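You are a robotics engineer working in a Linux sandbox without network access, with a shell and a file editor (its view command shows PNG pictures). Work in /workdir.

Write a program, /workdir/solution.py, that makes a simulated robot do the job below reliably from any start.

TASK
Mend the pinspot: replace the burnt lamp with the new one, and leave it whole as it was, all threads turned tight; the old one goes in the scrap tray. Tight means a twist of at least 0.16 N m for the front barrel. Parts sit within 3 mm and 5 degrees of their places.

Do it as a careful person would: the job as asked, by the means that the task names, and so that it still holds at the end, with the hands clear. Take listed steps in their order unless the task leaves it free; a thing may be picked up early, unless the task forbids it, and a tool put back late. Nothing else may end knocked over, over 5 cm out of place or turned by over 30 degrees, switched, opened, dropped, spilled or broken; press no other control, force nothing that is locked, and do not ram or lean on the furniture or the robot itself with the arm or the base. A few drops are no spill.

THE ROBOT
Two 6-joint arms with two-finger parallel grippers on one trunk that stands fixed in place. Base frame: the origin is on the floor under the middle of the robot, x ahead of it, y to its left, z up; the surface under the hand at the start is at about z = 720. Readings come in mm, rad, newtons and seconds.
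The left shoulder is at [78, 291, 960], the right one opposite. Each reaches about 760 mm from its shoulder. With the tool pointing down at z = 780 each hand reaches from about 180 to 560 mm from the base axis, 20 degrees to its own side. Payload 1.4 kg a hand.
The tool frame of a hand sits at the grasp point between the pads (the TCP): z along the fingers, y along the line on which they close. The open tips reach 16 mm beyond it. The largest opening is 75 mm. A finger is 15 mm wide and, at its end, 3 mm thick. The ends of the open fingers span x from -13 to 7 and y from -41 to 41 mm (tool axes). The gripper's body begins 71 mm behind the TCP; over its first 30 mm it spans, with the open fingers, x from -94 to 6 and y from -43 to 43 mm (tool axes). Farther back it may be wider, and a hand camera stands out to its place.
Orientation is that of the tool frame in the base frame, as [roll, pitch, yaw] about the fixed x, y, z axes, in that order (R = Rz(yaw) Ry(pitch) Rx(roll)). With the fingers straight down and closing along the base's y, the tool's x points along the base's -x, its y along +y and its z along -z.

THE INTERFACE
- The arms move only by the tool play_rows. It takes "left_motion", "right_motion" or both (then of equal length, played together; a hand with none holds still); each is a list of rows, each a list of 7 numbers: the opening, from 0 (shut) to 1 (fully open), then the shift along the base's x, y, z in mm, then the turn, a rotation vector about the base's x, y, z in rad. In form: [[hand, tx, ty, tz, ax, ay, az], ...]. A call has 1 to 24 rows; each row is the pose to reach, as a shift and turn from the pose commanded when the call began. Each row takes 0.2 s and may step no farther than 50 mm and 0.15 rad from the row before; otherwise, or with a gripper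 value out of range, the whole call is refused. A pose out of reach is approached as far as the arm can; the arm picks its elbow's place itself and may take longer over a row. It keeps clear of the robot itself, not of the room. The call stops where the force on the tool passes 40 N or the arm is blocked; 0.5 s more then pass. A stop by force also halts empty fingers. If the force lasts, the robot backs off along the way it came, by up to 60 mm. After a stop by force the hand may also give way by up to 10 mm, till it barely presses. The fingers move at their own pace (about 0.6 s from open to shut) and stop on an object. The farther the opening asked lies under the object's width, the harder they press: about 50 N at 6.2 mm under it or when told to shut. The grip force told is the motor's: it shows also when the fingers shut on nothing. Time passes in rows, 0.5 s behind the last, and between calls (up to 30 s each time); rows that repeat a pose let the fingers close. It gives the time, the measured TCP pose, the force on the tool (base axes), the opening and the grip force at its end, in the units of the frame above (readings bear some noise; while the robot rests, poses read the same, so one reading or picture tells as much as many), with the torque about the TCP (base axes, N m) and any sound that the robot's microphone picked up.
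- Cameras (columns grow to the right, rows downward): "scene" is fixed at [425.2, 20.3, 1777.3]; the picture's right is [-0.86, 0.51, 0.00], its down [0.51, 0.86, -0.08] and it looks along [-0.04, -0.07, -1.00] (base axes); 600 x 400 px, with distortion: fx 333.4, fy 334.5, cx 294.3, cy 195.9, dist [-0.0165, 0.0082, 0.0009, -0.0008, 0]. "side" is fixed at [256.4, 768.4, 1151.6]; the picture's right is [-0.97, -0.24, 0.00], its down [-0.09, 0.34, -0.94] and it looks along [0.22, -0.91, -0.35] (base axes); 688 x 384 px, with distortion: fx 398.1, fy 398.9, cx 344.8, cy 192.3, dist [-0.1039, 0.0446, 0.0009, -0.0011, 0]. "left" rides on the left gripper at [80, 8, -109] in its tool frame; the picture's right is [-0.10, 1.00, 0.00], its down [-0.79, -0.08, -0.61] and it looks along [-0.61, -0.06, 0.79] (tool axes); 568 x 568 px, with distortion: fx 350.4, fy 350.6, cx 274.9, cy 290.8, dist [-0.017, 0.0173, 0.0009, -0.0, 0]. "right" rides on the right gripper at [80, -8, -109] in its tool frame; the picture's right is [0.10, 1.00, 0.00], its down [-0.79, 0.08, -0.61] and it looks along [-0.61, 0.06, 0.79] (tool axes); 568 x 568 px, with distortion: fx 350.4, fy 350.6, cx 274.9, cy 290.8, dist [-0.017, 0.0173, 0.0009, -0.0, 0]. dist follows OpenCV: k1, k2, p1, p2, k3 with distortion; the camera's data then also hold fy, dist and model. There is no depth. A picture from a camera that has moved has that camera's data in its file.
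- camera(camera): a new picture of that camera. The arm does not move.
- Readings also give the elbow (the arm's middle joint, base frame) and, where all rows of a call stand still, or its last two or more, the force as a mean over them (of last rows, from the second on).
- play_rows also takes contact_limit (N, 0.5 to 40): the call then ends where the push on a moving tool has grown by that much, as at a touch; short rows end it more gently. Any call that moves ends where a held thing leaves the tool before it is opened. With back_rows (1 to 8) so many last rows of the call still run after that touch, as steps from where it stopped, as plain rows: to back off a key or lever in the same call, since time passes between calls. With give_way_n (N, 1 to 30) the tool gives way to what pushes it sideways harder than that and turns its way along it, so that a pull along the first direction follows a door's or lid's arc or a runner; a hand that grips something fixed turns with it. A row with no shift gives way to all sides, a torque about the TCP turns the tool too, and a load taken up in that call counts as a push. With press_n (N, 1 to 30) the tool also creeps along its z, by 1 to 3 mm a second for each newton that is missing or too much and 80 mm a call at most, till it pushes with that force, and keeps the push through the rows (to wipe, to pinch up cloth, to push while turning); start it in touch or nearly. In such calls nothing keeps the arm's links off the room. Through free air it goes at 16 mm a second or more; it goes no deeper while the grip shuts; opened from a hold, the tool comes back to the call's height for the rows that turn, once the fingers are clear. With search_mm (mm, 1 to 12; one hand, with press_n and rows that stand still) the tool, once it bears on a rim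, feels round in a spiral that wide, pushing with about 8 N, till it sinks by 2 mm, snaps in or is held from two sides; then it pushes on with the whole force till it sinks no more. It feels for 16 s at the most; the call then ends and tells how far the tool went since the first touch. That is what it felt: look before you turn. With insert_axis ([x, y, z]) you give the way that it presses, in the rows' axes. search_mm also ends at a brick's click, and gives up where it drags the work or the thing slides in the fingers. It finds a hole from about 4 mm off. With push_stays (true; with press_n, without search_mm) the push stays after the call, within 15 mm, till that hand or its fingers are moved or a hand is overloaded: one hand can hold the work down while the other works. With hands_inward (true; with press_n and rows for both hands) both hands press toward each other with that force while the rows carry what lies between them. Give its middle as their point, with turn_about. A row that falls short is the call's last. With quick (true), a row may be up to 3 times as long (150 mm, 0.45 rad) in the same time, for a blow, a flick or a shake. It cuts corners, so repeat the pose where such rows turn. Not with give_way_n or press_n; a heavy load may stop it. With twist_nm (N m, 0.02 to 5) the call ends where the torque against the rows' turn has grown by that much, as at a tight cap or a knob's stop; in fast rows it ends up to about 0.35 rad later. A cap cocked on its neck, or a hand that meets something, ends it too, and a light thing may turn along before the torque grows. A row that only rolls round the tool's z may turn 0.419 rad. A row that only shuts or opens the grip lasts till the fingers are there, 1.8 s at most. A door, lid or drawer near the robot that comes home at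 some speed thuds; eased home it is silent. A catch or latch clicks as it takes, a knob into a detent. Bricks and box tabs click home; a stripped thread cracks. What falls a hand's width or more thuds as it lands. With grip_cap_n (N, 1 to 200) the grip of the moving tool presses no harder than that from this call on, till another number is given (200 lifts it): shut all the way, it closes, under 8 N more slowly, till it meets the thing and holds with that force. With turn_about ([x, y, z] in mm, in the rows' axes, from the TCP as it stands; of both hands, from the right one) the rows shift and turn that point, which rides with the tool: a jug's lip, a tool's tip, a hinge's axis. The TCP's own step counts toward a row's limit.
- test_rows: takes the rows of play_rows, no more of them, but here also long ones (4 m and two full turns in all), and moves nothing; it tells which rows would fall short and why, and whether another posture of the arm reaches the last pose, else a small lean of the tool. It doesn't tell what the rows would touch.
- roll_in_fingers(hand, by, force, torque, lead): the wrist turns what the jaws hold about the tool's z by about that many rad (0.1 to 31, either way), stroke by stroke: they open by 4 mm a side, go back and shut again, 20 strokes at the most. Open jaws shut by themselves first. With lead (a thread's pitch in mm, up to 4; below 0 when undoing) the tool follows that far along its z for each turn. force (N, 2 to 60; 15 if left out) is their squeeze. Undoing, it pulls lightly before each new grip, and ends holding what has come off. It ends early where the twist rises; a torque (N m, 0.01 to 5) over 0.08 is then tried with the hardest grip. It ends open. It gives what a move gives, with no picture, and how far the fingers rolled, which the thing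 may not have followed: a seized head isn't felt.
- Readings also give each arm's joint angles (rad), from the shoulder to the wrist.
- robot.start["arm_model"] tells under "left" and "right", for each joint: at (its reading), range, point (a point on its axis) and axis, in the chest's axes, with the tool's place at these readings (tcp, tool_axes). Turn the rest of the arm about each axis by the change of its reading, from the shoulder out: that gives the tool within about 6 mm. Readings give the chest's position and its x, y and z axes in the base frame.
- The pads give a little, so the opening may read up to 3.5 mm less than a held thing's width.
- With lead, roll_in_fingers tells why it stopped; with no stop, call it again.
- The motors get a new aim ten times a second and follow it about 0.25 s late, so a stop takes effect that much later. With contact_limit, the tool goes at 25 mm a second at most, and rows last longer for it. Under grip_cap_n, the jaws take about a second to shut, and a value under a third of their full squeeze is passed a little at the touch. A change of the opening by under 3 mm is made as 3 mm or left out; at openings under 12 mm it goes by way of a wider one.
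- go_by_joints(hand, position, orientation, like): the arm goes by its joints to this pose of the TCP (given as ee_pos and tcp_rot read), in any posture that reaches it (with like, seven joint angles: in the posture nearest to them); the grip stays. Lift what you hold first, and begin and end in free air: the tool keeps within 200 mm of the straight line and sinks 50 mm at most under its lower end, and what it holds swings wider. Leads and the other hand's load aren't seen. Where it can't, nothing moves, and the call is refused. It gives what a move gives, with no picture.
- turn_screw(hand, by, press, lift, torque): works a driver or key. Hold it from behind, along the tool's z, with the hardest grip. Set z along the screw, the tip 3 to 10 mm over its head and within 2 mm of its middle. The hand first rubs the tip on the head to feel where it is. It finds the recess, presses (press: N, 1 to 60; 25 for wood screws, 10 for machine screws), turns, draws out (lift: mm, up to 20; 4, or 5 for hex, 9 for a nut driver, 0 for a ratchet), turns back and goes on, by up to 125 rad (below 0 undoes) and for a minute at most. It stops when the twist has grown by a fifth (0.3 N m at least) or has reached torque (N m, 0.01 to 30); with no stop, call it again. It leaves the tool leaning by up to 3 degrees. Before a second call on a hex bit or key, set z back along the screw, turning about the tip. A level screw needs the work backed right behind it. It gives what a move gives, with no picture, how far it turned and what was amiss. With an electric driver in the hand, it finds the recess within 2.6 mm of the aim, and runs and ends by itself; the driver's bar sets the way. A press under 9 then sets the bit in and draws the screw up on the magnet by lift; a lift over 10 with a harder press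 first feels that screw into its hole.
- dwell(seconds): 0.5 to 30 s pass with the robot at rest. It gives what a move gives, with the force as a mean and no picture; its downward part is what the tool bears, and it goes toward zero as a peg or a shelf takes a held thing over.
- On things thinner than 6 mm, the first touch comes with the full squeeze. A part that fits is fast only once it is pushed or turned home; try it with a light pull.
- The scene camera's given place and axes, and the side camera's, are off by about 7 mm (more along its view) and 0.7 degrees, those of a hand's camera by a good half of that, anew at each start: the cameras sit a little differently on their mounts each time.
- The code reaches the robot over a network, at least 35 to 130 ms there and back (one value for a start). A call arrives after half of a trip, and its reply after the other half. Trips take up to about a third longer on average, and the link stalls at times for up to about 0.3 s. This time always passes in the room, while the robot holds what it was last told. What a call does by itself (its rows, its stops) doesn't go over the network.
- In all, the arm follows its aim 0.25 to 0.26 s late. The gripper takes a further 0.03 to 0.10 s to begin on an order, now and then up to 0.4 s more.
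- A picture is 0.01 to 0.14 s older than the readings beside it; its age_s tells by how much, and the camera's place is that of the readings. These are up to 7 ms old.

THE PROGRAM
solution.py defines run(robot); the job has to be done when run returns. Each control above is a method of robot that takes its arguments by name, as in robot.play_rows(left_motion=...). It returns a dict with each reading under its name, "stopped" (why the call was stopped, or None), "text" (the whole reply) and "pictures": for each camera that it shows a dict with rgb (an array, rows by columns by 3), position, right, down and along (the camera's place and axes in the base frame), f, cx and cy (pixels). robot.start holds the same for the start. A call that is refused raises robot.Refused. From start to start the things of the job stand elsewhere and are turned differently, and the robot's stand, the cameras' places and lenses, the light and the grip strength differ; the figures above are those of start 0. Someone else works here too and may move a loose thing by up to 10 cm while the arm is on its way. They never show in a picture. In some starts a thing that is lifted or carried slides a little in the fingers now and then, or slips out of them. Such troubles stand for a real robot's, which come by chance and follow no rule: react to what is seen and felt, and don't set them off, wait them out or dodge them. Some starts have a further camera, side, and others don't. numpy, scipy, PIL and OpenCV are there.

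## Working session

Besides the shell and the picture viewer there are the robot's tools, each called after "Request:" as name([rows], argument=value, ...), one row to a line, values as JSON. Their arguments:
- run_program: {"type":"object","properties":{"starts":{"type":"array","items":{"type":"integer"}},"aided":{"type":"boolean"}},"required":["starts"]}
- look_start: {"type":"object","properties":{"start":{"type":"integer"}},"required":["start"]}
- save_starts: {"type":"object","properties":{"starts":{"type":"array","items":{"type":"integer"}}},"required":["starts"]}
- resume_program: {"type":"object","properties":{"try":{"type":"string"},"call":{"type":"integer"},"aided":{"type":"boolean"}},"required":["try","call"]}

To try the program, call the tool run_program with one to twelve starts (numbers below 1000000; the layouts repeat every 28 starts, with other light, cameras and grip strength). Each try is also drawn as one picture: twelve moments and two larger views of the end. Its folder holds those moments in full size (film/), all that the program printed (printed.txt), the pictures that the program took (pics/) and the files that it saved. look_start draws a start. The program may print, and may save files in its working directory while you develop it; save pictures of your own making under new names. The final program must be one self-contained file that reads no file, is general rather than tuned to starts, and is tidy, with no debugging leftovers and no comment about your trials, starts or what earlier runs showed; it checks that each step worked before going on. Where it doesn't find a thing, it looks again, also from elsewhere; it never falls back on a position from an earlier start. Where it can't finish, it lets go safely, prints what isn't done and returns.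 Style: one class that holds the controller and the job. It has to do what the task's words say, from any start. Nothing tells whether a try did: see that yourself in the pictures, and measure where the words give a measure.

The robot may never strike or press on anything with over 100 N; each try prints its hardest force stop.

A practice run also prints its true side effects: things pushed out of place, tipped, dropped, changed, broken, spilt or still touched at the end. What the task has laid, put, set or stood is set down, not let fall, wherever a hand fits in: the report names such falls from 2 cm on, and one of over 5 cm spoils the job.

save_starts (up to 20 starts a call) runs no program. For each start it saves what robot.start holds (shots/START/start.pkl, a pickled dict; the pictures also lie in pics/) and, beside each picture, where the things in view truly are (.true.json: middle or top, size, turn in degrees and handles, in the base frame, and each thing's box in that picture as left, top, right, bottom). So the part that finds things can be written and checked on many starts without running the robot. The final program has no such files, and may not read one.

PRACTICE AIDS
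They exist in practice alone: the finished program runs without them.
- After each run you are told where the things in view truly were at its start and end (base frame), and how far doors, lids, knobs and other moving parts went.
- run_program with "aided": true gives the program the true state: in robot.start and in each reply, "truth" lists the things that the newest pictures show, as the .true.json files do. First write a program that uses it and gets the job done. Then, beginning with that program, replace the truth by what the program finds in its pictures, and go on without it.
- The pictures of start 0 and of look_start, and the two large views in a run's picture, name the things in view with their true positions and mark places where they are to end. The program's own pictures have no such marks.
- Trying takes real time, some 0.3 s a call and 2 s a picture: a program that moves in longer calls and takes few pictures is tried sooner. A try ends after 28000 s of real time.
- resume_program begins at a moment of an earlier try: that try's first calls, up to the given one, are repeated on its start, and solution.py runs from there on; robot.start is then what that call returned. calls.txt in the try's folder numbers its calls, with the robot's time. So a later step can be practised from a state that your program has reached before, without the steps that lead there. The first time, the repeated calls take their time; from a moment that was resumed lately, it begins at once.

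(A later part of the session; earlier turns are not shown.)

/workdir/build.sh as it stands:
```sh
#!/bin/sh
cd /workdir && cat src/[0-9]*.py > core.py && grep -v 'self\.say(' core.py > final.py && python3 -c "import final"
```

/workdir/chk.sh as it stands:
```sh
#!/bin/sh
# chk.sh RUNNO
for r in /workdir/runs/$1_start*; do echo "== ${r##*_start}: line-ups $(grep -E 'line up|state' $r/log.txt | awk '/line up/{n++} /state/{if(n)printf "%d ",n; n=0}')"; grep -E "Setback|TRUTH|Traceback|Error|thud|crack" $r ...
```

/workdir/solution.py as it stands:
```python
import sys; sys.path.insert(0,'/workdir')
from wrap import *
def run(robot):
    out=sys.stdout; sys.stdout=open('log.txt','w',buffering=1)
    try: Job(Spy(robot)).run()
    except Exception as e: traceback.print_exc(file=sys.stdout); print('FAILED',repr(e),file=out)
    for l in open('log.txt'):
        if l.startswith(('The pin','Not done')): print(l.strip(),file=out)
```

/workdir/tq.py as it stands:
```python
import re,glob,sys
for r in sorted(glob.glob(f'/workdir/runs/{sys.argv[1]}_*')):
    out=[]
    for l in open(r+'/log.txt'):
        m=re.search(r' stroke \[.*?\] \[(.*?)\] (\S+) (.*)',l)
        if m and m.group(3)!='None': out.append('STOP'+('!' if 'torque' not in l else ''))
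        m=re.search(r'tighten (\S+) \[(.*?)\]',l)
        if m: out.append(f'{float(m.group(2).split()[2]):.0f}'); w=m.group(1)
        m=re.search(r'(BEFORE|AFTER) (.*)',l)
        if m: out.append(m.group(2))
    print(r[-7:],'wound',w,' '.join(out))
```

Request:
run_program(starts=[80,89,91,92,93,94,95,96,97,98,99,100], aided=true)

```text
start 80: the program ran to its end; ended at 933 s after 464 calls; force stops 0; side effects: none; picture: runs/072_start80/film.png
truly, at the start (base frame, mm): amber filter lens middle [405.0, 80.0, 848.0], turned -90.0 degrees; new lamp middle [411.0, 362.0, 733.0], turned -139.0 degrees; front barrel middle [405.0, 80.0, 826.0], turned -90.0 degrees; scrap tray top [453.0, -183.0, 724.0], turned -83.0 degrees; lamp block middle [387.0, 281.0, 729.0], turned -83.0 degrees; pinspot body middle [405.0, 80.0, 758.0], turned -90.0 degrees; scrap tray middle [453.0, -183.0, 736.0], turned -83.0 degrees; pinspot leaflet middle [617.0, 201.0, 853.0], turned -85.0 degrees
truly, at the end (base frame, mm): lens tube middle [404.0, 80.0, 817.0], turned -95.0 degrees; amber filter lens middle [404.0, 80.0, 848.0], turned -87.0 degrees; new lamp middle [405.0, 80.0, 804.0], turned 138.0 degrees; front barrel middle [405.0, 80.0, 826.0], turned -148.0 degrees; burnt lamp middle [453.0, -197.0, 738.0], turned -52.0 degrees; scrap tray top [453.0, -183.0, 724.0], turned -83.0 degrees; lamp block middle [387.0, 281.0, 729.0], turned -83.0 degrees; scrap tray middle [453.0, -183.0, 736.0], turned -83.0 degrees; pinspot body middle [405.0, 80.0, 758.0], turned -90.0 degrees; pinspot leaflet middle [617.0, 201.0, 853.0], turned -85.0 degrees
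The pinspot is mended.

start 89: the program ran to its end; ended at 992 s after 495 calls; force stops 0; side effects: none; picture: runs/072_start89/film.png
truly, at the start (base frame, mm): amber filter lens middle [505.0, 30.0, 848.0], turned -90.0 degrees; new lamp middle [447.0, 225.0, 733.0], turned 120.0 degrees; front barrel middle [505.0, 30.0, 826.0], turned -90.0 degrees; scrap tray top [445.0, -190.0, 724.0], turned -113.0 degrees; scrap tray middle [445.0, -190.0, 736.0], turned -113.0 degrees; pinspot body middle [505.0, 30.0, 758.0], turned -90.0 degrees; lamp block middle [516.0, 350.0, 729.0], turned -121.0 degrees
truly, at the end (base frame, mm): lens tube middle [506.0, 30.0, 817.0], turned -94.0 degrees; amber filter lens middle [506.0, 30.0, 848.0], turned -95.0 degrees; new lamp middle [505.0, 30.0, 804.0], turned 150.0 degrees; front barrel middle [505.0, 30.0, 826.0], turned -94.0 degrees; burnt lamp middle [447.0, -174.0, 737.0], turned 147.0 degrees; scrap tray top [447.0, -190.0, 724.0], turned -112.0 degrees; lamp block middle [516.0, 350.0, 729.0], turned -121.0 degrees; scrap tray middle [447.0, -190.0, 736.0], turned -112.0 degrees
The pinspot is mended.

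start 91: the program ran to its end; ended at 966 s after 479 calls; force stops 0; side effects: none; picture: runs/072_start91/film.png
truly, at the start (base frame, mm): amber filter lens middle [505.0, 30.0, 848.0], turned -90.0 degrees; new lamp middle [495.0, 205.0, 734.0], turned -145.0 degrees; front barrel middle [505.0, 30.0, 826.0], turned -90.0 degrees; scrap tray top [400.0, -177.0, 724.0], turned -86.0 degrees; scrap tray middle [400.0, -177.0, 736.0], turned -86.0 degrees; pinspot body middle [505.0, 30.0, 758.0], turned -90.0 degrees; lamp block middle [517.0, 294.0, 729.0], turned -99.0 degrees
truly, at the end (base frame, mm): lens tube middle [505.0, 31.0, 817.0], turned -100.0 degrees; amber filter lens middle [505.0, 31.0, 848.0], turned -97.0 degrees; new lamp middle [504.0, 30.0, 804.0], turned 115.0 degrees; front barrel middle [504.0, 30.0, 826.0], turned -47.0 degrees; burnt lamp middle [399.0, -173.0, 738.0], turned -178.0 degrees; scrap tray top [401.0, -177.0, 724.0], turned -86.0 degrees; scrap tray middle [401.0, -177.0, 736.0], turned -86.0 degrees; lamp block middle [517.0, 294.0, 729.0], turned -99.0 degrees
The pinspot is mended.

start 92: the program ran to its end; ended at 959 s after 461 calls; force stops 0; side effects: none; picture: runs/072_start92/film.png
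truly, at the start (base frame, mm): amber filter lens middle [455.0, 30.0, 848.0], turned -90.0 degrees; new lamp middle [618.0, 90.0, 734.0], turned -52.0 degrees; front barrel middle [455.0, 30.0, 826.0], turned -90.0 degrees; scrap tray top [460.0, -256.0, 724.0], turned -82.0 degrees; pinspot body middle [455.0, 30.0, 758.0], turned -90.0 degrees; scrap tray middle [460.0, -256.0, 736.0], turned -82.0 degrees; lamp block middle [595.0, 304.0, 729.0], turned -106.0 degrees
truly, at the end (base frame, mm): lens tube middle [455.0, 29.0, 817.0], turned -100.0 degrees; amber filter lens middle [455.0, 29.0, 848.0], turned -98.0 degrees; new lamp middle [455.0, 30.0, 804.0], turned -146.0 degrees; front barrel middle [455.0, 30.0, 826.0], turned -126.0 degrees; burnt lamp middle [467.0, -253.0, 737.0], turned 136.0 degrees; scrap tray top [460.0, -256.0, 724.0], turned -82.0 degrees; scrap tray middle [460.0, -256.0, 736.0], turned -82.0 degrees; lamp block middle [595.0, 304.0, 729.0], turned -106.0 degrees
The pinspot is mended.

start 93: the program ran to its end; ended at 888 s after 447 calls; force stops 0; side effects: none; picture: runs/072_start93/film.png
truly, at the start (base frame, mm): amber filter lens middle [355.0, 30.0, 848.0], turned -90.0 degrees; new lamp middle [497.0, 179.0, 734.0], turned -151.0 degrees; front barrel middle [355.0, 30.0, 826.0], turned -90.0 degrees; scrap tray top [326.0, -274.0, 724.0], turned -113.0 degrees; pinspot body middle [355.0, 30.0, 758.0], turned -90.0 degrees; scrap tray middle [326.0, -274.0, 736.0], turned -113.0 degrees; lamp block middle [378.0, 349.0, 729.0], turned -110.0 degrees; pinspot leaflet middle [579.0, -105.0, 853.0], turned -82.0 degrees
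truly, at the end (base frame, mm): amber filter lens middle [354.0, 29.0, 848.0], turned -89.0 degrees; new lamp middle [355.0, 30.0, 804.0], turned 128.0 degrees; front barrel middle [355.0, 30.0, 826.0], turned -77.0 degrees; burnt lamp middle [321.0, -276.0, 738.0], turned -117.0 degrees; scrap tray top [326.0, -274.0, 724.0], turned -113.0 degrees; scrap tray middle [326.0, -274.0, 736.0], turned -113.0 degrees; lamp block middle [378.0, 349.0, 729.0], turned -110.0 degrees; pinspot body middle [355.0, 30.0, 758.0], turned -90.0 degrees
The pinspot is mended.

start 94: the program ran to its end; ended at 928 s after 460 calls; force stops 0; side effects: none; picture: runs/072_start94/film.png
truly, at the start (base frame, mm): amber filter lens middle [405.0, 30.0, 848.0], turned -90.0 degrees; new lamp middle [535.0, 275.0, 734.0], turned -20.0 degrees; front barrel middle [405.0, 30.0, 826.0], turned -90.0 degrees; scrap tray top [477.0, -284.0, 724.0], turned -80.0 degrees; pinspot body middle [405.0, 30.0, 758.0], turned -90.0 degrees; lamp block middle [436.0, 294.0, 729.0], turned -117.0 degrees; scrap tray middle [477.0, -284.0, 736.0], turned -80.0 degrees; pinspot leaflet middle [676.0, -25.0, 853.0], turned -86.0 degrees
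truly, at the end (base frame, mm): lens tube middle [404.0, 30.0, 817.0], turned -90.0 degrees; amber filter lens middle [404.0, 30.0, 848.0], turned -89.0 degrees; new lamp middle [405.0, 30.0, 804.0], turned 152.0 degrees; front barrel middle [405.0, 30.0, 826.0], turned -86.0 degrees; burnt lamp middle [478.0, -287.0, 738.0], turned 160.0 degrees; scrap tray top [477.0, -284.0, 724.0], turned -80.0 degrees; lamp block middle [436.0, 294.0, 729.0], turned -117.0 degrees; scrap tray middle [477.0, -284.0, 736.0], turned -80.0 degrees
The pinspot is mended.

start 95: the program ran to its end; ended at 940 s after 455 calls; force stops 0; side effects: none; picture: runs/072_start95/film.png
truly, at the start (base frame, mm): amber filter lens middle [505.0, -70.0, 848.0], turned -90.0 degrees; new lamp middle [455.0, 43.0, 733.0], turned -106.0 degrees; front barrel middle [505.0, -70.0, 826.0], turned -90.0 degrees; scrap tray top [441.0, -392.0, 724.0], turned -61.0 degrees; pinspot body middle [505.0, -70.0, 758.0], turned -90.0 degrees; lamp block middle [504.0, 214.0, 729.0], turned -99.0 degrees
truly, at the end (base frame, mm): amber filter lens middle [505.0, -71.0, 848.0], turned -86.0 degrees; new lamp middle [505.0, -70.0, 804.0], turned 130.0 degrees; front barrel middle [505.0, -70.0, 826.0], turned -129.0 degrees; burnt lamp middle [443.0, -391.0, 738.0], turned 179.0 degrees; scrap tray top [441.0, -392.0, 724.0], turned -61.0 degrees; scrap tray middle [441.0, -392.0, 736.0], turned -61.0 degrees; lamp block middle [504.0, 214.0, 729.0], turned -99.0 degrees
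The pinspot is mended.

start 96: the program ran to its end; ended at 966 s after 467 calls; force stops 0; side effects: none; picture: runs/072_start96/film.png
truly, at the start (base frame, mm): amber filter lens middle [505.0, 30.0, 848.0], turned -90.0 degrees; new lamp middle [619.0, 159.0, 733.0], turned -23.0 degrees; front barrel middle [505.0, 30.0, 826.0], turned -90.0 degrees; scrap tray top [525.0, -307.0, 724.0], turned -82.0 degrees; pinspot body middle [505.0, 30.0, 758.0], turned -90.0 degrees; lamp block middle [513.0, 312.0, 729.0], turned -102.0 degrees; scrap tray middle [525.0, -307.0, 736.0], turned -82.0 degrees
truly, at the end (base frame, mm): lens tube middle [505.0, 30.0, 817.0], turned -96.0 degrees; amber filter lens middle [505.0, 30.0, 848.0], turned -95.0 degrees; new lamp middle [504.0, 29.0, 804.0], turned 124.0 degrees; front barrel middle [504.0, 29.0, 826.0], turned -129.0 degrees; burnt lamp middle [527.0, -321.0, 738.0], turned -28.0 degrees; scrap tray top [527.0, -307.0, 724.0], turned -83.0 degrees; scrap tray middle [527.0, -307.0, 736.0], turned -83.0 degrees; lamp block middle [513.0, 312.0, 729.0], turned -102.0 degrees
The pinspot is mended.

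start 97: the program ran to its end; ended at 924 s after 461 calls; force stops 0; side effects: none; picture: runs/072_start97/film.png
truly, at the start (base frame, mm): amber filter lens middle [505.0, -70.0, 848.0], turned -90.0 degrees; new lamp middle [377.0, 82.0, 734.0], turned -5.0 degrees; front barrel middle [505.0, -70.0, 826.0], turned -90.0 degrees; scrap tray top [450.0, -357.0, 724.0], turned -88.0 degrees; scrap tray middle [450.0, -357.0, 736.0], turned -88.0 degrees; pinspot body middle [505.0, -70.0, 758.0], turned -90.0 degrees
truly, at the end (base frame, mm): lens tube middle [505.0, -69.0, 817.0], turned -90.0 degrees; amber filter lens middle [506.0, -69.0, 848.0], turned -92.0 degrees; new lamp middle [505.0, -70.0, 804.0], turned 138.0 degrees; front barrel middle [505.0, -70.0, 826.0], turned -78.0 degrees; burnt lamp middle [449.0, -357.0, 738.0], turned -176.0 degrees; scrap tray top [450.0, -357.0, 724.0], turned -88.0 degrees; scrap tray middle [450.0, -357.0, 736.0], turned -88.0 degrees
The pinspot is mended.

start 98: the program ran to its end; ended at 876 s after 438 calls; force stops 0; side effects: none; picture: runs/072_start98/film.png
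truly, at the start (base frame, mm): amber filter lens middle [405.0, 30.0, 848.0], turned -90.0 degrees; new lamp middle [407.0, 350.0, 733.0], turned 129.0 degrees; front barrel middle [405.0, 30.0, 826.0], turned -90.0 degrees; scrap tray top [347.0, -256.0, 724.0], turned -100.0 degrees; lamp block middle [330.0, 243.0, 729.0], turned -114.0 degrees; scrap tray middle [347.0, -256.0, 736.0], turned -100.0 degrees; pinspot body middle [405.0, 30.0, 758.0], turned -90.0 degrees; pinspot leaflet middle [683.0, -55.0, 853.0], turned -95.0 degrees
truly, at the end (base frame, mm): lens tube middle [406.0, 29.0, 817.0], turned -92.0 degrees; amber filter lens middle [405.0, 30.0, 848.0], turned -94.0 degrees; new lamp middle [405.0, 30.0, 804.0], turned 142.0 degrees; front barrel middle [405.0, 30.0, 826.0], turned -75.0 degrees; burnt lamp middle [349.0, -256.0, 738.0], turned 166.0 degrees; scrap tray top [347.0, -256.0, 724.0], turned -100.0 degrees; lamp block middle [330.0, 243.0, 729.0], turned -114.0 degrees; scrap tray middle [347.0, -256.0, 736.0], turned -100.0 degrees
The pinspot is mended.

start 99: the program ran to its end; ended at 1120 s after 540 calls; force stops 0; side effects: none; picture: runs/072_start99/film.png
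truly, at the start (base frame, mm): amber filter lens middle [505.0, 30.0, 848.0], turned -90.0 degrees; new lamp middle [525.0, 167.0, 734.0], turned 132.0 degrees; front barrel middle [505.0, 30.0, 826.0], turned -90.0 degrees; scrap tray top [471.0, -205.0, 724.0], turned -105.0 degrees; scrap tray middle [471.0, -205.0, 736.0], turned -105.0 degrees; pinspot body middle [505.0, 30.0, 758.0], turned -90.0 degrees
truly, at the end (base frame, mm): lens tube middle [506.0, 30.0, 817.0], turned -99.0 degrees; amber filter lens middle [506.0, 29.0, 848.0], turned -84.0 degrees; new lamp middle [505.0, 30.0, 804.0], turned 105.0 degrees; front barrel middle [505.0, 30.0, 826.0], turned -80.0 degrees; burnt lamp middle [474.0, -229.0, 737.0], turned -45.0 degrees; scrap tray top [471.0, -205.0, 724.0], turned -105.0 degrees; scrap tray middle [471.0, -205.0, 736.0], turned -105.0 degrees
The pinspot is mended.

start 100: the program ran to its end; ended at 925 s after 464 calls; force stops 0; side effects: none; picture: runs/072_start100/film.png
truly, at the start (base frame, mm): amber filter lens middle [455.0, -20.0, 848.0], turned -90.0 degrees; new lamp middle [509.0, 201.0, 734.0], turned 162.0 degrees; front barrel middle [455.0, -20.0, 826.0], turned -90.0 degrees; scrap tray top [500.0, -230.0, 724.0], turned -123.0 degrees; pinspot body middle [455.0, -20.0, 758.0], turned -90.0 degrees; lamp block middle [422.0, 317.0, 729.0], turned -90.0 degrees; scrap tray middle [500.0, -230.0, 736.0], turned -123.0 degrees
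truly, at the end (base frame, mm): lens tube middle [454.0, -20.0, 817.0], turned -94.0 degrees; amber filter lens middle [454.0, -20.0, 848.0], turned -97.0 degrees; new lamp middle [455.0, -20.0, 804.0], turned 170.0 degrees; front barrel middle [455.0, -20.0, 826.0], turned -99.0 degrees; burnt lamp middle [504.0, -254.0, 738.0], turned -19.0 degrees; scrap tray top [500.0, -230.0, 724.0], turned -123.0 degrees; lamp block middle [422.0, 317.0, 729.0], turned -90.0 degrees; scrap tray middle [500.0, -230.0, 736.0], turned -123.0 degrees
The pinspot is mended.
```

```bash
cd /workdir; ./chk.sh 072; python3 tq.py 072
```

```text
== 100: line-ups 3 2 2 
== 80: line-ups 2 2 2 2 
      1 Setback: the lens tube slipped out from under the lens.
== 89: line-ups 3 2 2 
      1 Setback: the right hand does not get to [507.  31. 841.].
== 91: line-ups 3 2 2 
== 92: line-ups 3 2 2 
== 93: line-ups 3 2 2 
== 94: line-ups 3 2 2 
== 95: line-ups 3 2 2 
== 96: line-ups 3 2 2 
== 97: line-ups 3 2 2 
== 98: line-ups 3 2 2 
== 99: line-ups 3 2 2 2 
      1 Setback: the lens tube slipped out from under the lens.
      1 Setback: the lens tube is nowhere in sight.
      1 Setback: the left hand finds no way to grip the lens tube.
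tart100 wound 1103 [455.0, -20.0, 832.0] -84.0 -90.0 1 7 4 3 10 1 7 2 8 10 19 19 21 26 20 24 24 31 32 33 26 34 38 62 [455.0, -20.0, 826.0] -99.0 -90.0
start80 wound 1079 [405.0, 80.0, 832.0] -148.0 -90.0 3 9 7 7 20 22 22 19 19 28 23 27 29 34 31 23 60 [405.0, 80.0, 826.0] -148.0 -90.0
start89 wound 1083 [508.0, 31.0, 836.0] -94.0 -90.0 [505.0, 30.0, 832.0] 164.0 -90.0 STOP 3 8 8 6 -2 -3 5 9 12 13 27 29 28 27 32 31 33 29 50 [505.0, 30.0, 826.0] -94.0 -90.0
start91 wound 1073 [507.0, 31.0, 836.0] -47.0 -90.0 8 10 16 21 22 23 29 22 26 23 27 29 22 27 35 54 [504.0, 30.0, 826.0] -47.0 -91.0
start92 wound 1087 [455.0, 30.0, 832.0] -125.0 -90.0 STOP 7 6 6 5 8 5 10 20 16 18 20 22 27 21 29 34 31 30 25 54 [455.0, 30.0, 826.0] -126.0 -90.0
start93 wound 1091 [355.0, 30.0, 832.0] -77.0 -90.0 3 9 5 4 6 11 14 21 21 21 21 26 24 25 28 29 35 34 32 30 56 [355.0, 30.0, 826.0] -77.0 -90.0
start94 wound 1094 [405.0, 30.0, 832.0] -87.0 -90.0 2 0 5 5 4 8 9 15 16 20 26 19 30 30 31 32 29 29 30 51 [405.0, 30.0, 826.0] -86.0 -90.0
start95 wound 1101 [505.0, -70.0, 832.0] -114.0 -90.0 7 9 5 6 4 0 4 10 9 15 23 20 24 28 25 30 29 27 31 33 32 29 54 [505.0, -70.0, 826.0] -129.0 -90.0
start96 wound 1089 [506.0, 32.0, 836.0] -128.0 -90.0 6 7 2 6 6 11 9 14 23 23 28 32 36 33 28 28 29 52 [504.0, 29.0, 826.0] -129.0 -90.0
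start97 wound 1102 [505.0, -70.0, 832.0] -77.0 -90.0 -1 9 6 9 6 11 10 16 21 18 22 16 25 30 29 28 33 30 43 34 22 8 47 60 [505.0, -70.0, 826.0] -78.0 -90.0
start98 wound 1086 [405.0, 30.0, 832.0] -74.0 -90.0 3 3 2 8 14 11 17 15 23 23 28 27 32 37 30 35 30 53 [405.0, 30.0, 826.0] -75.0 -90.0
start99 wound 1089 [505.0, 30.0, 832.0] -80.0 -90.0 8 9 11 5 9 8 18 21 21 20 28 25 25 30 29 31 42 31 29 37 65 [505.0, 30.0, 826.0] -80.0 -90.0
```

```bash
cd /workdir; grep -n -B8 -A12 "Setback" runs/072_start89/log.txt | cut -c1-180; grep -n -B4 -A14 "nowhere" runs/072_start99/log.txt | cut -c1-180; ./build.sh; cp final.py solution.py; cp final.py fallback_072.py; cp -r src src_ctx9
```

```text
133-[349 t710 c33]     lower -67.9 lag 21.4 drift [0.2 0.1] [-1.1  0.5  4.8]
134-[352 t716 c33] state ['new lamp', 'tube with the lens', 'front barrel'] held [None, None] scrapped True tight False
135-[353 t716 c33] BEFORE [508.0, 31.0, 836.0] -94.0 -90.0
136-[358 t725 c33]   at grip [-0.5  0.1 -0.1]
137-[363 t732 c33]   restroke (array([-0.3, -0.3,  2.2]), 0.63, 77)
138-[366 t742 c33]   stroke [-4.  -3.   2.5] [21.  4. -2.] 55.7 None
139-[370 t749 c34]   restroke (array([ 0.4,  1.4, -0.1]), 0.69, 78)
140-[371 t750 c34] 
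141:Setback: the right hand does not get to [507.  31. 841.].
142-[377 t761 c34] BEFORE [505.0, 30.0, 832.0] 164.0 -90.0
143-[384 t773 c34]   at grip [-1.8 -0.6 -4.1]
144-[389 t780 c35]   restroke (array([-0.5,  0.7,  0.2]), 0.7, 87)
145-[391 t787 c35]   stroke [-4.1 -3.   1.4] [-4.  0.  4.] 55.0 None
146-[395 t793 c35]   restroke (array([0.1, 0.2, 0.1]), 0.71, 88)
147-[397 t802 c35]   stroke [-3.7 -2.4  1.2] [22. -4.  5.] 54.1 None
148-[401 t808 c35]   restroke (array([-0.6, -0.3, -0.1]), 0.72, 88)
149-[404 t816 c35]   stroke [-3.6 -2.9  2.5] [5. 2. 0.] 55.5 None
150-[408 t822 c35]   restroke (array([0.2, 0.2, 0.2]), 0.73, 89)
151-[411 t831 c35]   stroke [-2.4 -2.9  1.5] [-5.  6. -1.] 54.7 None
152-[415 t837 c36]   restroke (array([ 0.1,  0.2, -0.1]), 0.67, 83)
153-[417 t844 c36]   stroke [-2.8 -3.1  3.7] [15. -7.  4.] 54.6 None
44-[197 t407 c27]   loose lens tube None
45-[200 t416 c27]   loose lens tube None
46-[202 t422 c28]   loose lens tube None
47-[202 t422 c28] 
48:Setback: the lens tube is nowhere in sight.
49-[206 t431 c28]   fell back? 0.62 100 -0.1 1.0
50-[206 t431 c28] state ['burnt lamp', 'lens tube'] held [None, 'filter lens'] scrapped False tight False
51-[209 t440 c29]   grasp 0.57 [13.2  0.5 29.8] [-14.5   0.4 -55.4] 
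52-[211 t446 c29]   at spot [ 2.6  0.2 -0.7]
53-[215 t451 c29]   loose filter lens (array([ 452.7, -385.2,  729.3]), array([-0.,  0.,  1.]), 0.83, np.float64(1.81))
54-[215 t451 c29] state ['burnt lamp', 'lens tube'] held [None, None] scrapped False tight False
55-[221 t464 c29]   at grip [-0.3  0.6  0.5]
56-[225 t471 c29]   grasp 0.77 [10.6  0.4 22.9] [-23.6  -0.5 -52.2] 
57-[225 t471 c29]   lifted 24.9
58-[225 t471 c29] state ['burnt lamp'] held [None, 'lens tube'] scrapped False tight False
59-[227 t477 c30]   grasp 0.56 [10.5  0.3 23. ] [-23.6  -0.5 -52.2] 
60-[229 t483 c30]   at spot [ 2.1  0.3 -0.6]
61-[233 t488 c31]   loose lens tube (array([ 609.1, -116.5,  747.6]), array([-0.,  0.,  1.]), 0.56, np.float64(1.1))
62-[233 t488 c31] state ['burnt lamp'] held [None, None] scrapped False tight False
```

Request:
run_program(starts=[101,102,103,104,105,106,107,108,109,110,111,112])

```text
start 101: the program ran to its end; ended at 1015 s after 489 calls; force stops 0; side effects: none; picture: runs/073_start101/film.png
truly, at the start (base frame, mm): amber filter lens middle [505.0, 30.0, 848.0], turned -90.0 degrees; new lamp middle [584.0, 153.0, 734.0], turned -142.0 degrees; front barrel middle [505.0, 30.0, 826.0], turned -90.0 degrees; scrap tray top [506.0, -167.0, 724.0], turned -105.0 degrees; scrap tray middle [506.0, -167.0, 736.0], turned -105.0 degrees; pinspot body middle [505.0, 30.0, 758.0], turned -90.0 degrees; lamp block middle [513.0, 337.0, 729.0], turned -72.0 degrees
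truly, at the end (base frame, mm): lens tube middle [505.0, 31.0, 817.0], turned -98.0 degrees; amber filter lens middle [504.0, 30.0, 848.0], turned -96.0 degrees; new lamp middle [505.0, 30.0, 804.0], turned 155.0 degrees; front barrel middle [505.0, 30.0, 826.0], turned -41.0 degrees; burnt lamp middle [503.0, -180.0, 738.0], turned -41.0 degrees; scrap tray top [505.0, -167.0, 724.0], turned -105.0 degrees; lamp block middle [513.0, 337.0, 729.0], turned -72.0 degrees; scrap tray middle [505.0, -167.0, 736.0], turned -105.0 degrees
The pinspot is mended.

start 102: the program ran to its end; ended at 972 s after 483 calls; force stops 0; side effects: none; picture: runs/073_start102/film.png
truly, at the start (base frame, mm): amber filter lens middle [505.0, 30.0, 848.0], turned -90.0 degrees; new lamp middle [458.0, 191.0, 734.0], turned -177.0 degrees; front barrel middle [505.0, 30.0, 826.0], turned -90.0 degrees; scrap tray top [481.0, -217.0, 724.0], turned -99.0 degrees; scrap tray middle [481.0, -217.0, 736.0], turned -99.0 degrees; pinspot body middle [505.0, 30.0, 758.0], turned -90.0 degrees; lamp block middle [582.0, 352.0, 729.0], turned -119.0 degrees
truly, at the end (base frame, mm): lens tube middle [504.0, 30.0, 817.0], turned -97.0 degrees; amber filter lens middle [505.0, 30.0, 848.0], turned -97.0 degrees; new lamp middle [505.0, 30.0, 804.0], turned 118.0 degrees; front barrel middle [505.0, 30.0, 826.0], turned -111.0 degrees; burnt lamp middle [487.0, -228.0, 738.0], turned -16.0 degrees; scrap tray top [481.0, -217.0, 724.0], turned -99.0 degrees; scrap tray middle [481.0, -217.0, 736.0], turned -99.0 degrees; lamp block middle [582.0, 352.0, 729.0], turned -119.0 degrees
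The pinspot is mended.

start 103: the program ran to its end; ended at 924 s after 457 calls; force stops 0; side effects: none; picture: runs/073_start103/film.png
truly, at the start (base frame, mm): amber filter lens middle [505.0, -120.0, 848.0], turned -90.0 degrees; new lamp middle [439.0, 115.0, 734.0], turned -162.0 degrees; front barrel middle [505.0, -120.0, 826.0], turned -90.0 degrees; scrap tray top [448.0, -441.0, 724.0], turned -113.0 degrees; pinspot body middle [505.0, -120.0, 758.0], turned -90.0 degrees; scrap tray middle [448.0, -441.0, 736.0], turned -113.0 degrees
truly, at the end (base frame, mm): amber filter lens middle [505.0, -119.0, 848.0], turned -90.0 degrees; new lamp middle [505.0, -120.0, 804.0], turned 93.0 degrees; front barrel middle [505.0, -120.0, 826.0], turned -71.0 degrees; burnt lamp middle [454.0, -438.0, 738.0], turned 150.0 degrees; scrap tray top [448.0, -441.0, 724.0], turned -113.0 degrees; scrap tray middle [448.0, -441.0, 736.0], turned -113.0 degrees; pinspot body middle [505.0, -120.0, 758.0], turned -90.0 degrees
The pinspot is mended.

start 104: the program ran to its end; ended at 987 s after 483 calls; force stops 0; side effects: none; picture: runs/073_start104/film.png
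truly, at the start (base frame, mm): amber filter lens middle [455.0, 80.0, 848.0], turned -90.0 degrees; new lamp middle [492.0, 310.0, 733.0], turned 117.0 degrees; front barrel middle [455.0, 80.0, 826.0], turned -90.0 degrees; scrap tray top [397.0, -220.0, 724.0], turned -98.0 degrees; scrap tray middle [397.0, -220.0, 736.0], turned -98.0 degrees; pinspot body middle [455.0, 80.0, 758.0], turned -90.0 degrees; pinspot leaflet middle [673.0, 157.0, 853.0], turned -95.0 degrees; lamp block middle [490.0, 412.0, 729.0], turned -87.0 degrees
truly, at the end (base frame, mm): lens tube middle [454.0, 81.0, 817.0], turned -91.0 degrees; amber filter lens middle [454.0, 81.0, 848.0], turned -94.0 degrees; new lamp middle [455.0, 80.0, 804.0], turned 144.0 degrees; front barrel middle [455.0, 80.0, 826.0], turned -135.0 degrees; burnt lamp middle [385.0, -222.0, 738.0], turned -116.0 degrees; scrap tray top [397.0, -220.0, 724.0], turned -98.0 degrees; scrap tray middle [397.0, -220.0, 736.0], turned -98.0 degrees; lamp block middle [490.0, 412.0, 729.0], turned -87.0 degrees; pinspot body middle [455.0, 80.0, 758.0], turned -90.0 degrees
The pinspot is mended.

start 105: the program ran to its end; ended at 999 s after 480 calls; force stops 0; side effects: none; picture: runs/073_start105/film.png
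truly, at the start (base frame, mm): amber filter lens middle [505.0, 30.0, 848.0], turned -90.0 degrees; new lamp middle [406.0, 195.0, 734.0], turned -162.0 degrees; front barrel middle [505.0, 30.0, 826.0], turned -90.0 degrees; scrap tray top [467.0, -158.0, 724.0], turned -114.0 degrees; scrap tray middle [467.0, -158.0, 736.0], turned -114.0 degrees; pinspot body middle [505.0, 30.0, 758.0], turned -90.0 degrees
truly, at the end (base frame, mm): lens tube middle [501.0, 26.0, 817.0], turned -95.0 degrees; amber filter lens middle [501.0, 27.0, 848.0], turned -95.0 degrees; new lamp middle [502.0, 27.0, 804.0], turned -169.0 degrees; front barrel middle [502.0, 27.0, 826.0], turned -120.0 degrees; burnt lamp middle [466.0, -146.0, 738.0], turned -174.0 degrees; scrap tray top [472.0, -156.0, 724.0], turned -112.0 degrees; scrap tray middle [472.0, -156.0, 736.0], turned -112.0 degrees
The pinspot is mended.

start 106: the program ran to its end; ended at 977 s after 493 calls; force stops 0; side effects: none; picture: runs/073_start106/film.png
truly, at the start (base frame, mm): amber filter lens middle [455.0, 30.0, 848.0], turned -90.0 degrees; new lamp middle [303.0, 311.0, 734.0], turned -118.0 degrees; front barrel middle [455.0, 30.0, 826.0], turned -90.0 degrees; scrap tray top [517.0, -248.0, 724.0], turned -85.0 degrees; lamp block middle [404.0, 207.0, 729.0], turned -101.0 degrees; pinspot body middle [455.0, 30.0, 758.0], turned -90.0 degrees; scrap tray middle [517.0, -248.0, 736.0], turned -85.0 degrees; pinspot leaflet middle [722.0, 114.0, 853.0], turned -103.0 degrees
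truly, at the end (base frame, mm): lens tube middle [455.0, 30.0, 817.0], turned -92.0 degrees; amber filter lens middle [455.0, 30.0, 848.0], turned -91.0 degrees; new lamp middle [455.0, 30.0, 804.0], turned 159.0 degrees; front barrel middle [455.0, 30.0, 826.0], turned -87.0 degrees; burnt lamp middle [522.0, -258.0, 738.0], turned -23.0 degrees; scrap tray top [517.0, -248.0, 724.0], turned -85.0 degrees; lamp block middle [404.0, 207.0, 729.0], turned -101.0 degrees; scrap tray middle [517.0, -248.0, 736.0], turned -85.0 degrees
The pinspot is mended.

start 107: the program ran to its end; ended at 983 s after 483 calls; force stops 0; side effects: none; picture: runs/073_start107/film.png
truly, at the start (base frame, mm): amber filter lens middle [505.0, 30.0, 848.0], turned -90.0 degrees; new lamp middle [363.0, 112.0, 734.0], turned 174.0 degrees; front barrel middle [505.0, 30.0, 826.0], turned -90.0 degrees; scrap tray top [459.0, -229.0, 724.0], turned -129.0 degrees; scrap tray middle [459.0, -229.0, 736.0], turned -129.0 degrees; pinspot body middle [505.0, 30.0, 758.0], turned -90.0 degrees; lamp block middle [478.0, 349.0, 729.0], turned -78.0 degrees
truly, at the end (base frame, mm): amber filter lens middle [506.0, 31.0, 848.0], turned -101.0 degrees; new lamp middle [505.0, 30.0, 804.0], turned 176.0 degrees; front barrel middle [505.0, 30.0, 826.0], turned -130.0 degrees; burnt lamp middle [451.0, -245.0, 738.0], turned -75.0 degrees; scrap tray top [459.0, -229.0, 724.0], turned -129.0 degrees; lamp block middle [478.0, 349.0, 729.0], turned -78.0 degrees; scrap tray middle [459.0, -229.0, 736.0], turned -129.0 degrees
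The pinspot is mended.

start 108: the program ran to its end; ended at 883 s after 423 calls; force stops 0; side effects: none; picture: runs/073_start108/film.png
truly, at the start (base frame, mm): amber filter lens middle [405.0, 80.0, 848.0], turned -90.0 degrees; new lamp middle [411.0, 362.0, 733.0], turned -139.0 degrees; front barrel middle [405.0, 80.0, 826.0], turned -90.0 degrees; scrap tray top [453.0, -183.0, 724.0], turned -83.0 degrees; lamp block middle [387.0, 281.0, 729.0], turned -83.0 degrees; pinspot body middle [405.0, 80.0, 758.0], turned -90.0 degrees; pinspot leaflet middle [617.0, 201.0, 853.0], turned -85.0 degrees; scrap tray middle [453.0, -183.0, 736.0], turned -83.0 degrees
truly, at the end (base frame, mm): lens tube middle [404.0, 80.0, 817.0], turned -89.0 degrees; amber filter lens middle [404.0, 80.0, 848.0], turned -89.0 degrees; new lamp middle [405.0, 80.0, 804.0], turned 138.0 degrees; front barrel middle [405.0, 80.0, 826.0], turned -148.0 degrees; burnt lamp middle [451.0, -196.0, 738.0], turned -47.0 degrees; scrap tray top [453.0, -183.0, 724.0], turned -83.0 degrees; lamp block middle [387.0, 281.0, 729.0], turned -83.0 degrees; scrap tray middle [453.0, -183.0, 736.0], turned -83.0 degrees; pinspot body middle [405.0, 80.0, 758.0], turned -90.0 degrees; pinspot leaflet middle [617.0, 201.0, 853.0], turned -85.0 degrees
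The pinspot is mended.

start 109: the program ran to its end; ended at 947 s after 449 calls; force stops 0; side effects: none; picture: runs/073_start109/film.png
truly, at the start (base frame, mm): amber filter lens middle [405.0, 130.0, 848.0], turned -90.0 degrees; new lamp middle [508.0, 222.0, 733.0], turned 129.0 degrees; front barrel middle [405.0, 130.0, 826.0], turned -90.0 degrees; scrap tray top [307.0, -166.0, 724.0], turned -77.0 degrees; pinspot body middle [405.0, 130.0, 758.0], turned -90.0 degrees; scrap tray middle [307.0, -166.0, 736.0], turned -77.0 degrees; lamp block middle [412.0, 415.0, 729.0], turned -87.0 degrees; pinspot leaflet middle [690.0, 18.0, 853.0], turned -87.0 degrees
truly, at the end (base frame, mm): lens tube middle [404.0, 130.0, 817.0], turned -91.0 degrees; amber filter lens middle [404.0, 130.0, 848.0], turned -92.0 degrees; new lamp middle [405.0, 131.0, 804.0], turned -180.0 degrees; front barrel middle [405.0, 131.0, 826.0], turned -126.0 degrees; burnt lamp middle [292.0, -170.0, 737.0], turned 149.0 degrees; scrap tray top [307.0, -166.0, 724.0], turned -77.0 degrees; lamp block middle [412.0, 415.0, 729.0], turned -87.0 degrees; scrap tray middle [307.0, -166.0, 736.0], turned -77.0 degrees; pinspot body middle [405.0, 131.0, 758.0], turned -91.0 degrees
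The pinspot is mended.

start 110: the program ran to its end; ended at 1067 s after 505 calls; force stops 0; side effects: none; picture: runs/073_start110/film.png
truly, at the start (base frame, mm): amber filter lens middle [455.0, 30.0, 848.0], turned -90.0 degrees; new lamp middle [409.0, 187.0, 734.0], turned -151.0 degrees; front barrel middle [455.0, 30.0, 826.0], turned -90.0 degrees; scrap tray top [437.0, -250.0, 724.0], turned -93.0 degrees; scrap tray middle [437.0, -250.0, 736.0], turned -93.0 degrees; pinspot body middle [455.0, 30.0, 758.0], turned -90.0 degrees; lamp block middle [626.0, 285.0, 729.0], turned -118.0 degrees; pinspot leaflet middle [703.0, -58.0, 853.0], turned -99.0 degrees
truly, at the end (base frame, mm): amber filter lens middle [454.0, 30.0, 848.0], turned -111.0 degrees; new lamp middle [455.0, 30.0, 804.0], turned 108.0 degrees; front barrel middle [455.0, 30.0, 826.0], turned -37.0 degrees; burnt lamp middle [436.0, -258.0, 738.0], turned -78.0 degrees; scrap tray top [438.0, -251.0, 724.0], turned -93.0 degrees; scrap tray middle [438.0, -251.0, 736.0], turned -93.0 degrees
Setback: the lens tube slipped out from under the lens.
The pinspot is mended.

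start 111: the program ran to its end; ended at 1026 s after 504 calls; force stops 0; side effects: none; picture: runs/073_start111/film.png
truly, at the start (base frame, mm): amber filter lens middle [505.0, 30.0, 848.0], turned -90.0 degrees; new lamp middle [397.0, 363.0, 733.0], turned -167.0 degrees; front barrel middle [505.0, 30.0, 826.0], turned -90.0 degrees; scrap tray top [644.0, -264.0, 724.0], turned -94.0 degrees; pinspot body middle [505.0, 30.0, 758.0], turned -90.0 degrees; lamp block middle [439.0, 334.0, 729.0], turned -76.0 degrees
truly, at the end (base frame, mm): lens tube middle [506.0, 30.0, 817.0], turned -100.0 degrees; amber filter lens middle [506.0, 30.0, 848.0], turned -98.0 degrees; new lamp middle [505.0, 30.0, 804.0], turned -166.0 degrees; front barrel middle [505.0, 30.0, 826.0], turned -151.0 degrees; burnt lamp middle [648.0, -267.0, 747.0], turned -145.0 degrees; scrap tray top [644.0, -264.0, 724.0], turned -94.0 degrees; lamp block middle [439.0, 334.0, 729.0], turned -76.0 degrees
The pinspot is mended.

start 112: the program ran to its end; ended at 896 s after 443 calls; force stops 0; side effects: none; picture: runs/073_start112/film.png
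truly, at the start (base frame, mm): amber filter lens middle [405.0, 30.0, 848.0], turned -90.0 degrees; new lamp middle [422.0, 278.0, 734.0], turned -62.0 degrees; front barrel middle [405.0, 30.0, 826.0], turned -90.0 degrees; scrap tray top [408.0, -300.0, 724.0], turned -52.0 degrees; pinspot body middle [405.0, 30.0, 758.0], turned -90.0 degrees; lamp block middle [326.0, 314.0, 729.0], turned -77.0 degrees; scrap tray middle [408.0, -300.0, 736.0], turned -52.0 degrees
truly, at the end (base frame, mm): lens tube middle [404.0, 30.0, 817.0], turned -93.0 degrees; amber filter lens middle [404.0, 30.0, 848.0], turned -91.0 degrees; new lamp middle [405.0, 30.0, 804.0], turned 150.0 degrees; front barrel middle [405.0, 30.0, 826.0], turned -79.0 degrees; burnt lamp middle [401.0, -304.0, 738.0], turned -118.0 degrees; scrap tray top [408.0, -300.0, 724.0], turned -52.0 degrees; lamp block middle [326.0, 314.0, 729.0], turned -77.0 degrees; scrap tray middle [408.0, -300.0, 736.0], turned -52.0 degrees
The pinspot is mended.
```

View /workdir/runs/073_start110/film.png

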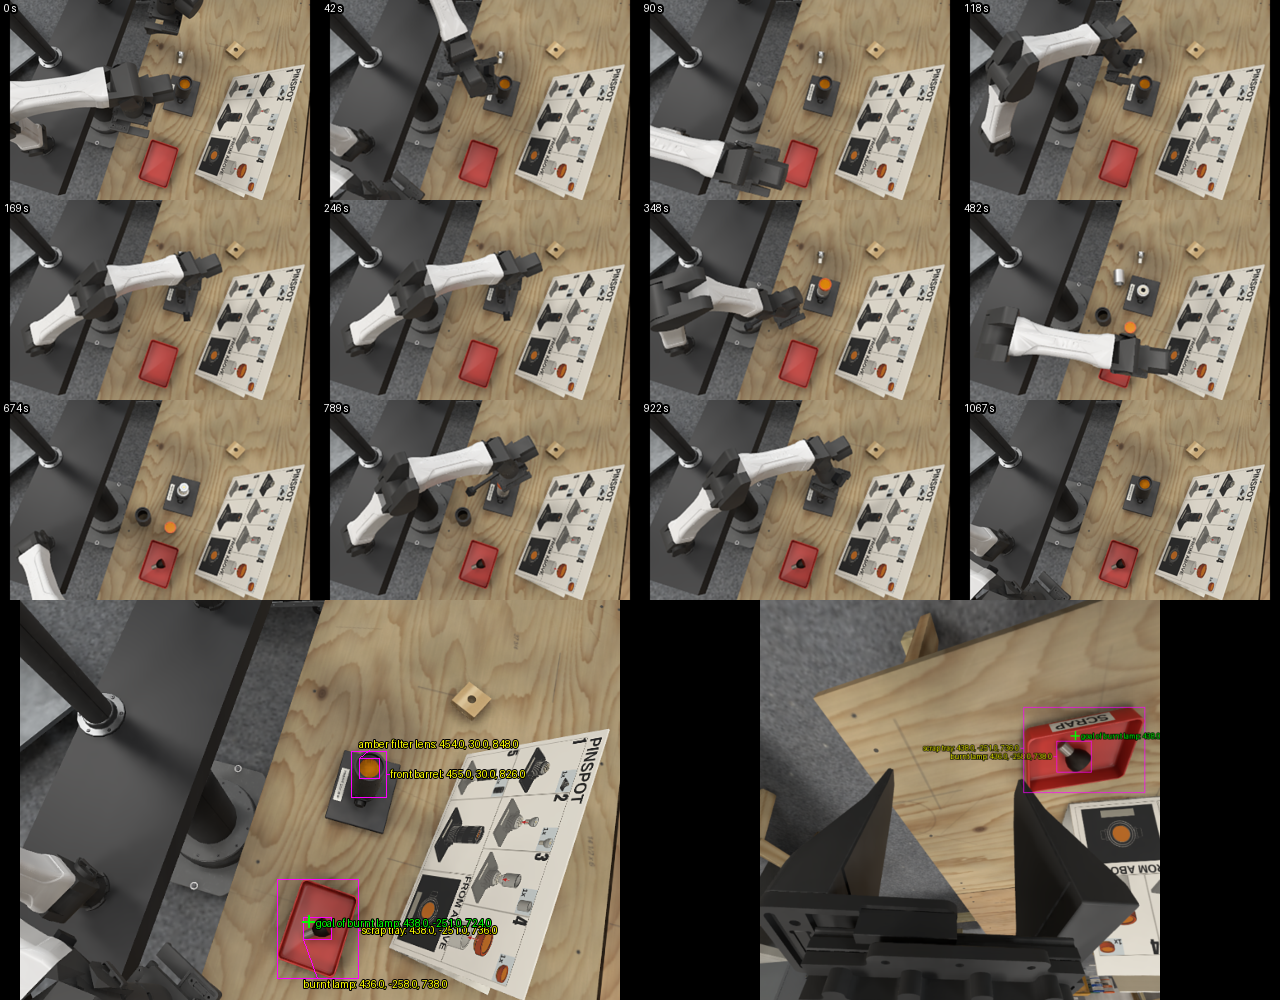

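```bash
cd /workdir; cat runs/073_start110/printed.txt; ls runs/073_start110 runs/073_start110/film; cmp solution.py final.py && echo same
```

```text
Setback: the lens tube slipped out from under the lens.
The pinspot is mended.
runs/073_start110:
calls.txt
film
film.png
pics
printed.txt
solution.py

runs/073_start110/film:
00_0s.png
01_42s.png
02_90s.png
03_118s.png
04_169s.png
05_246s.png
06_348s.png
07_482s.png
08_674s.png
09_789s.png
10_922s.png
11_1067s.png
same
```

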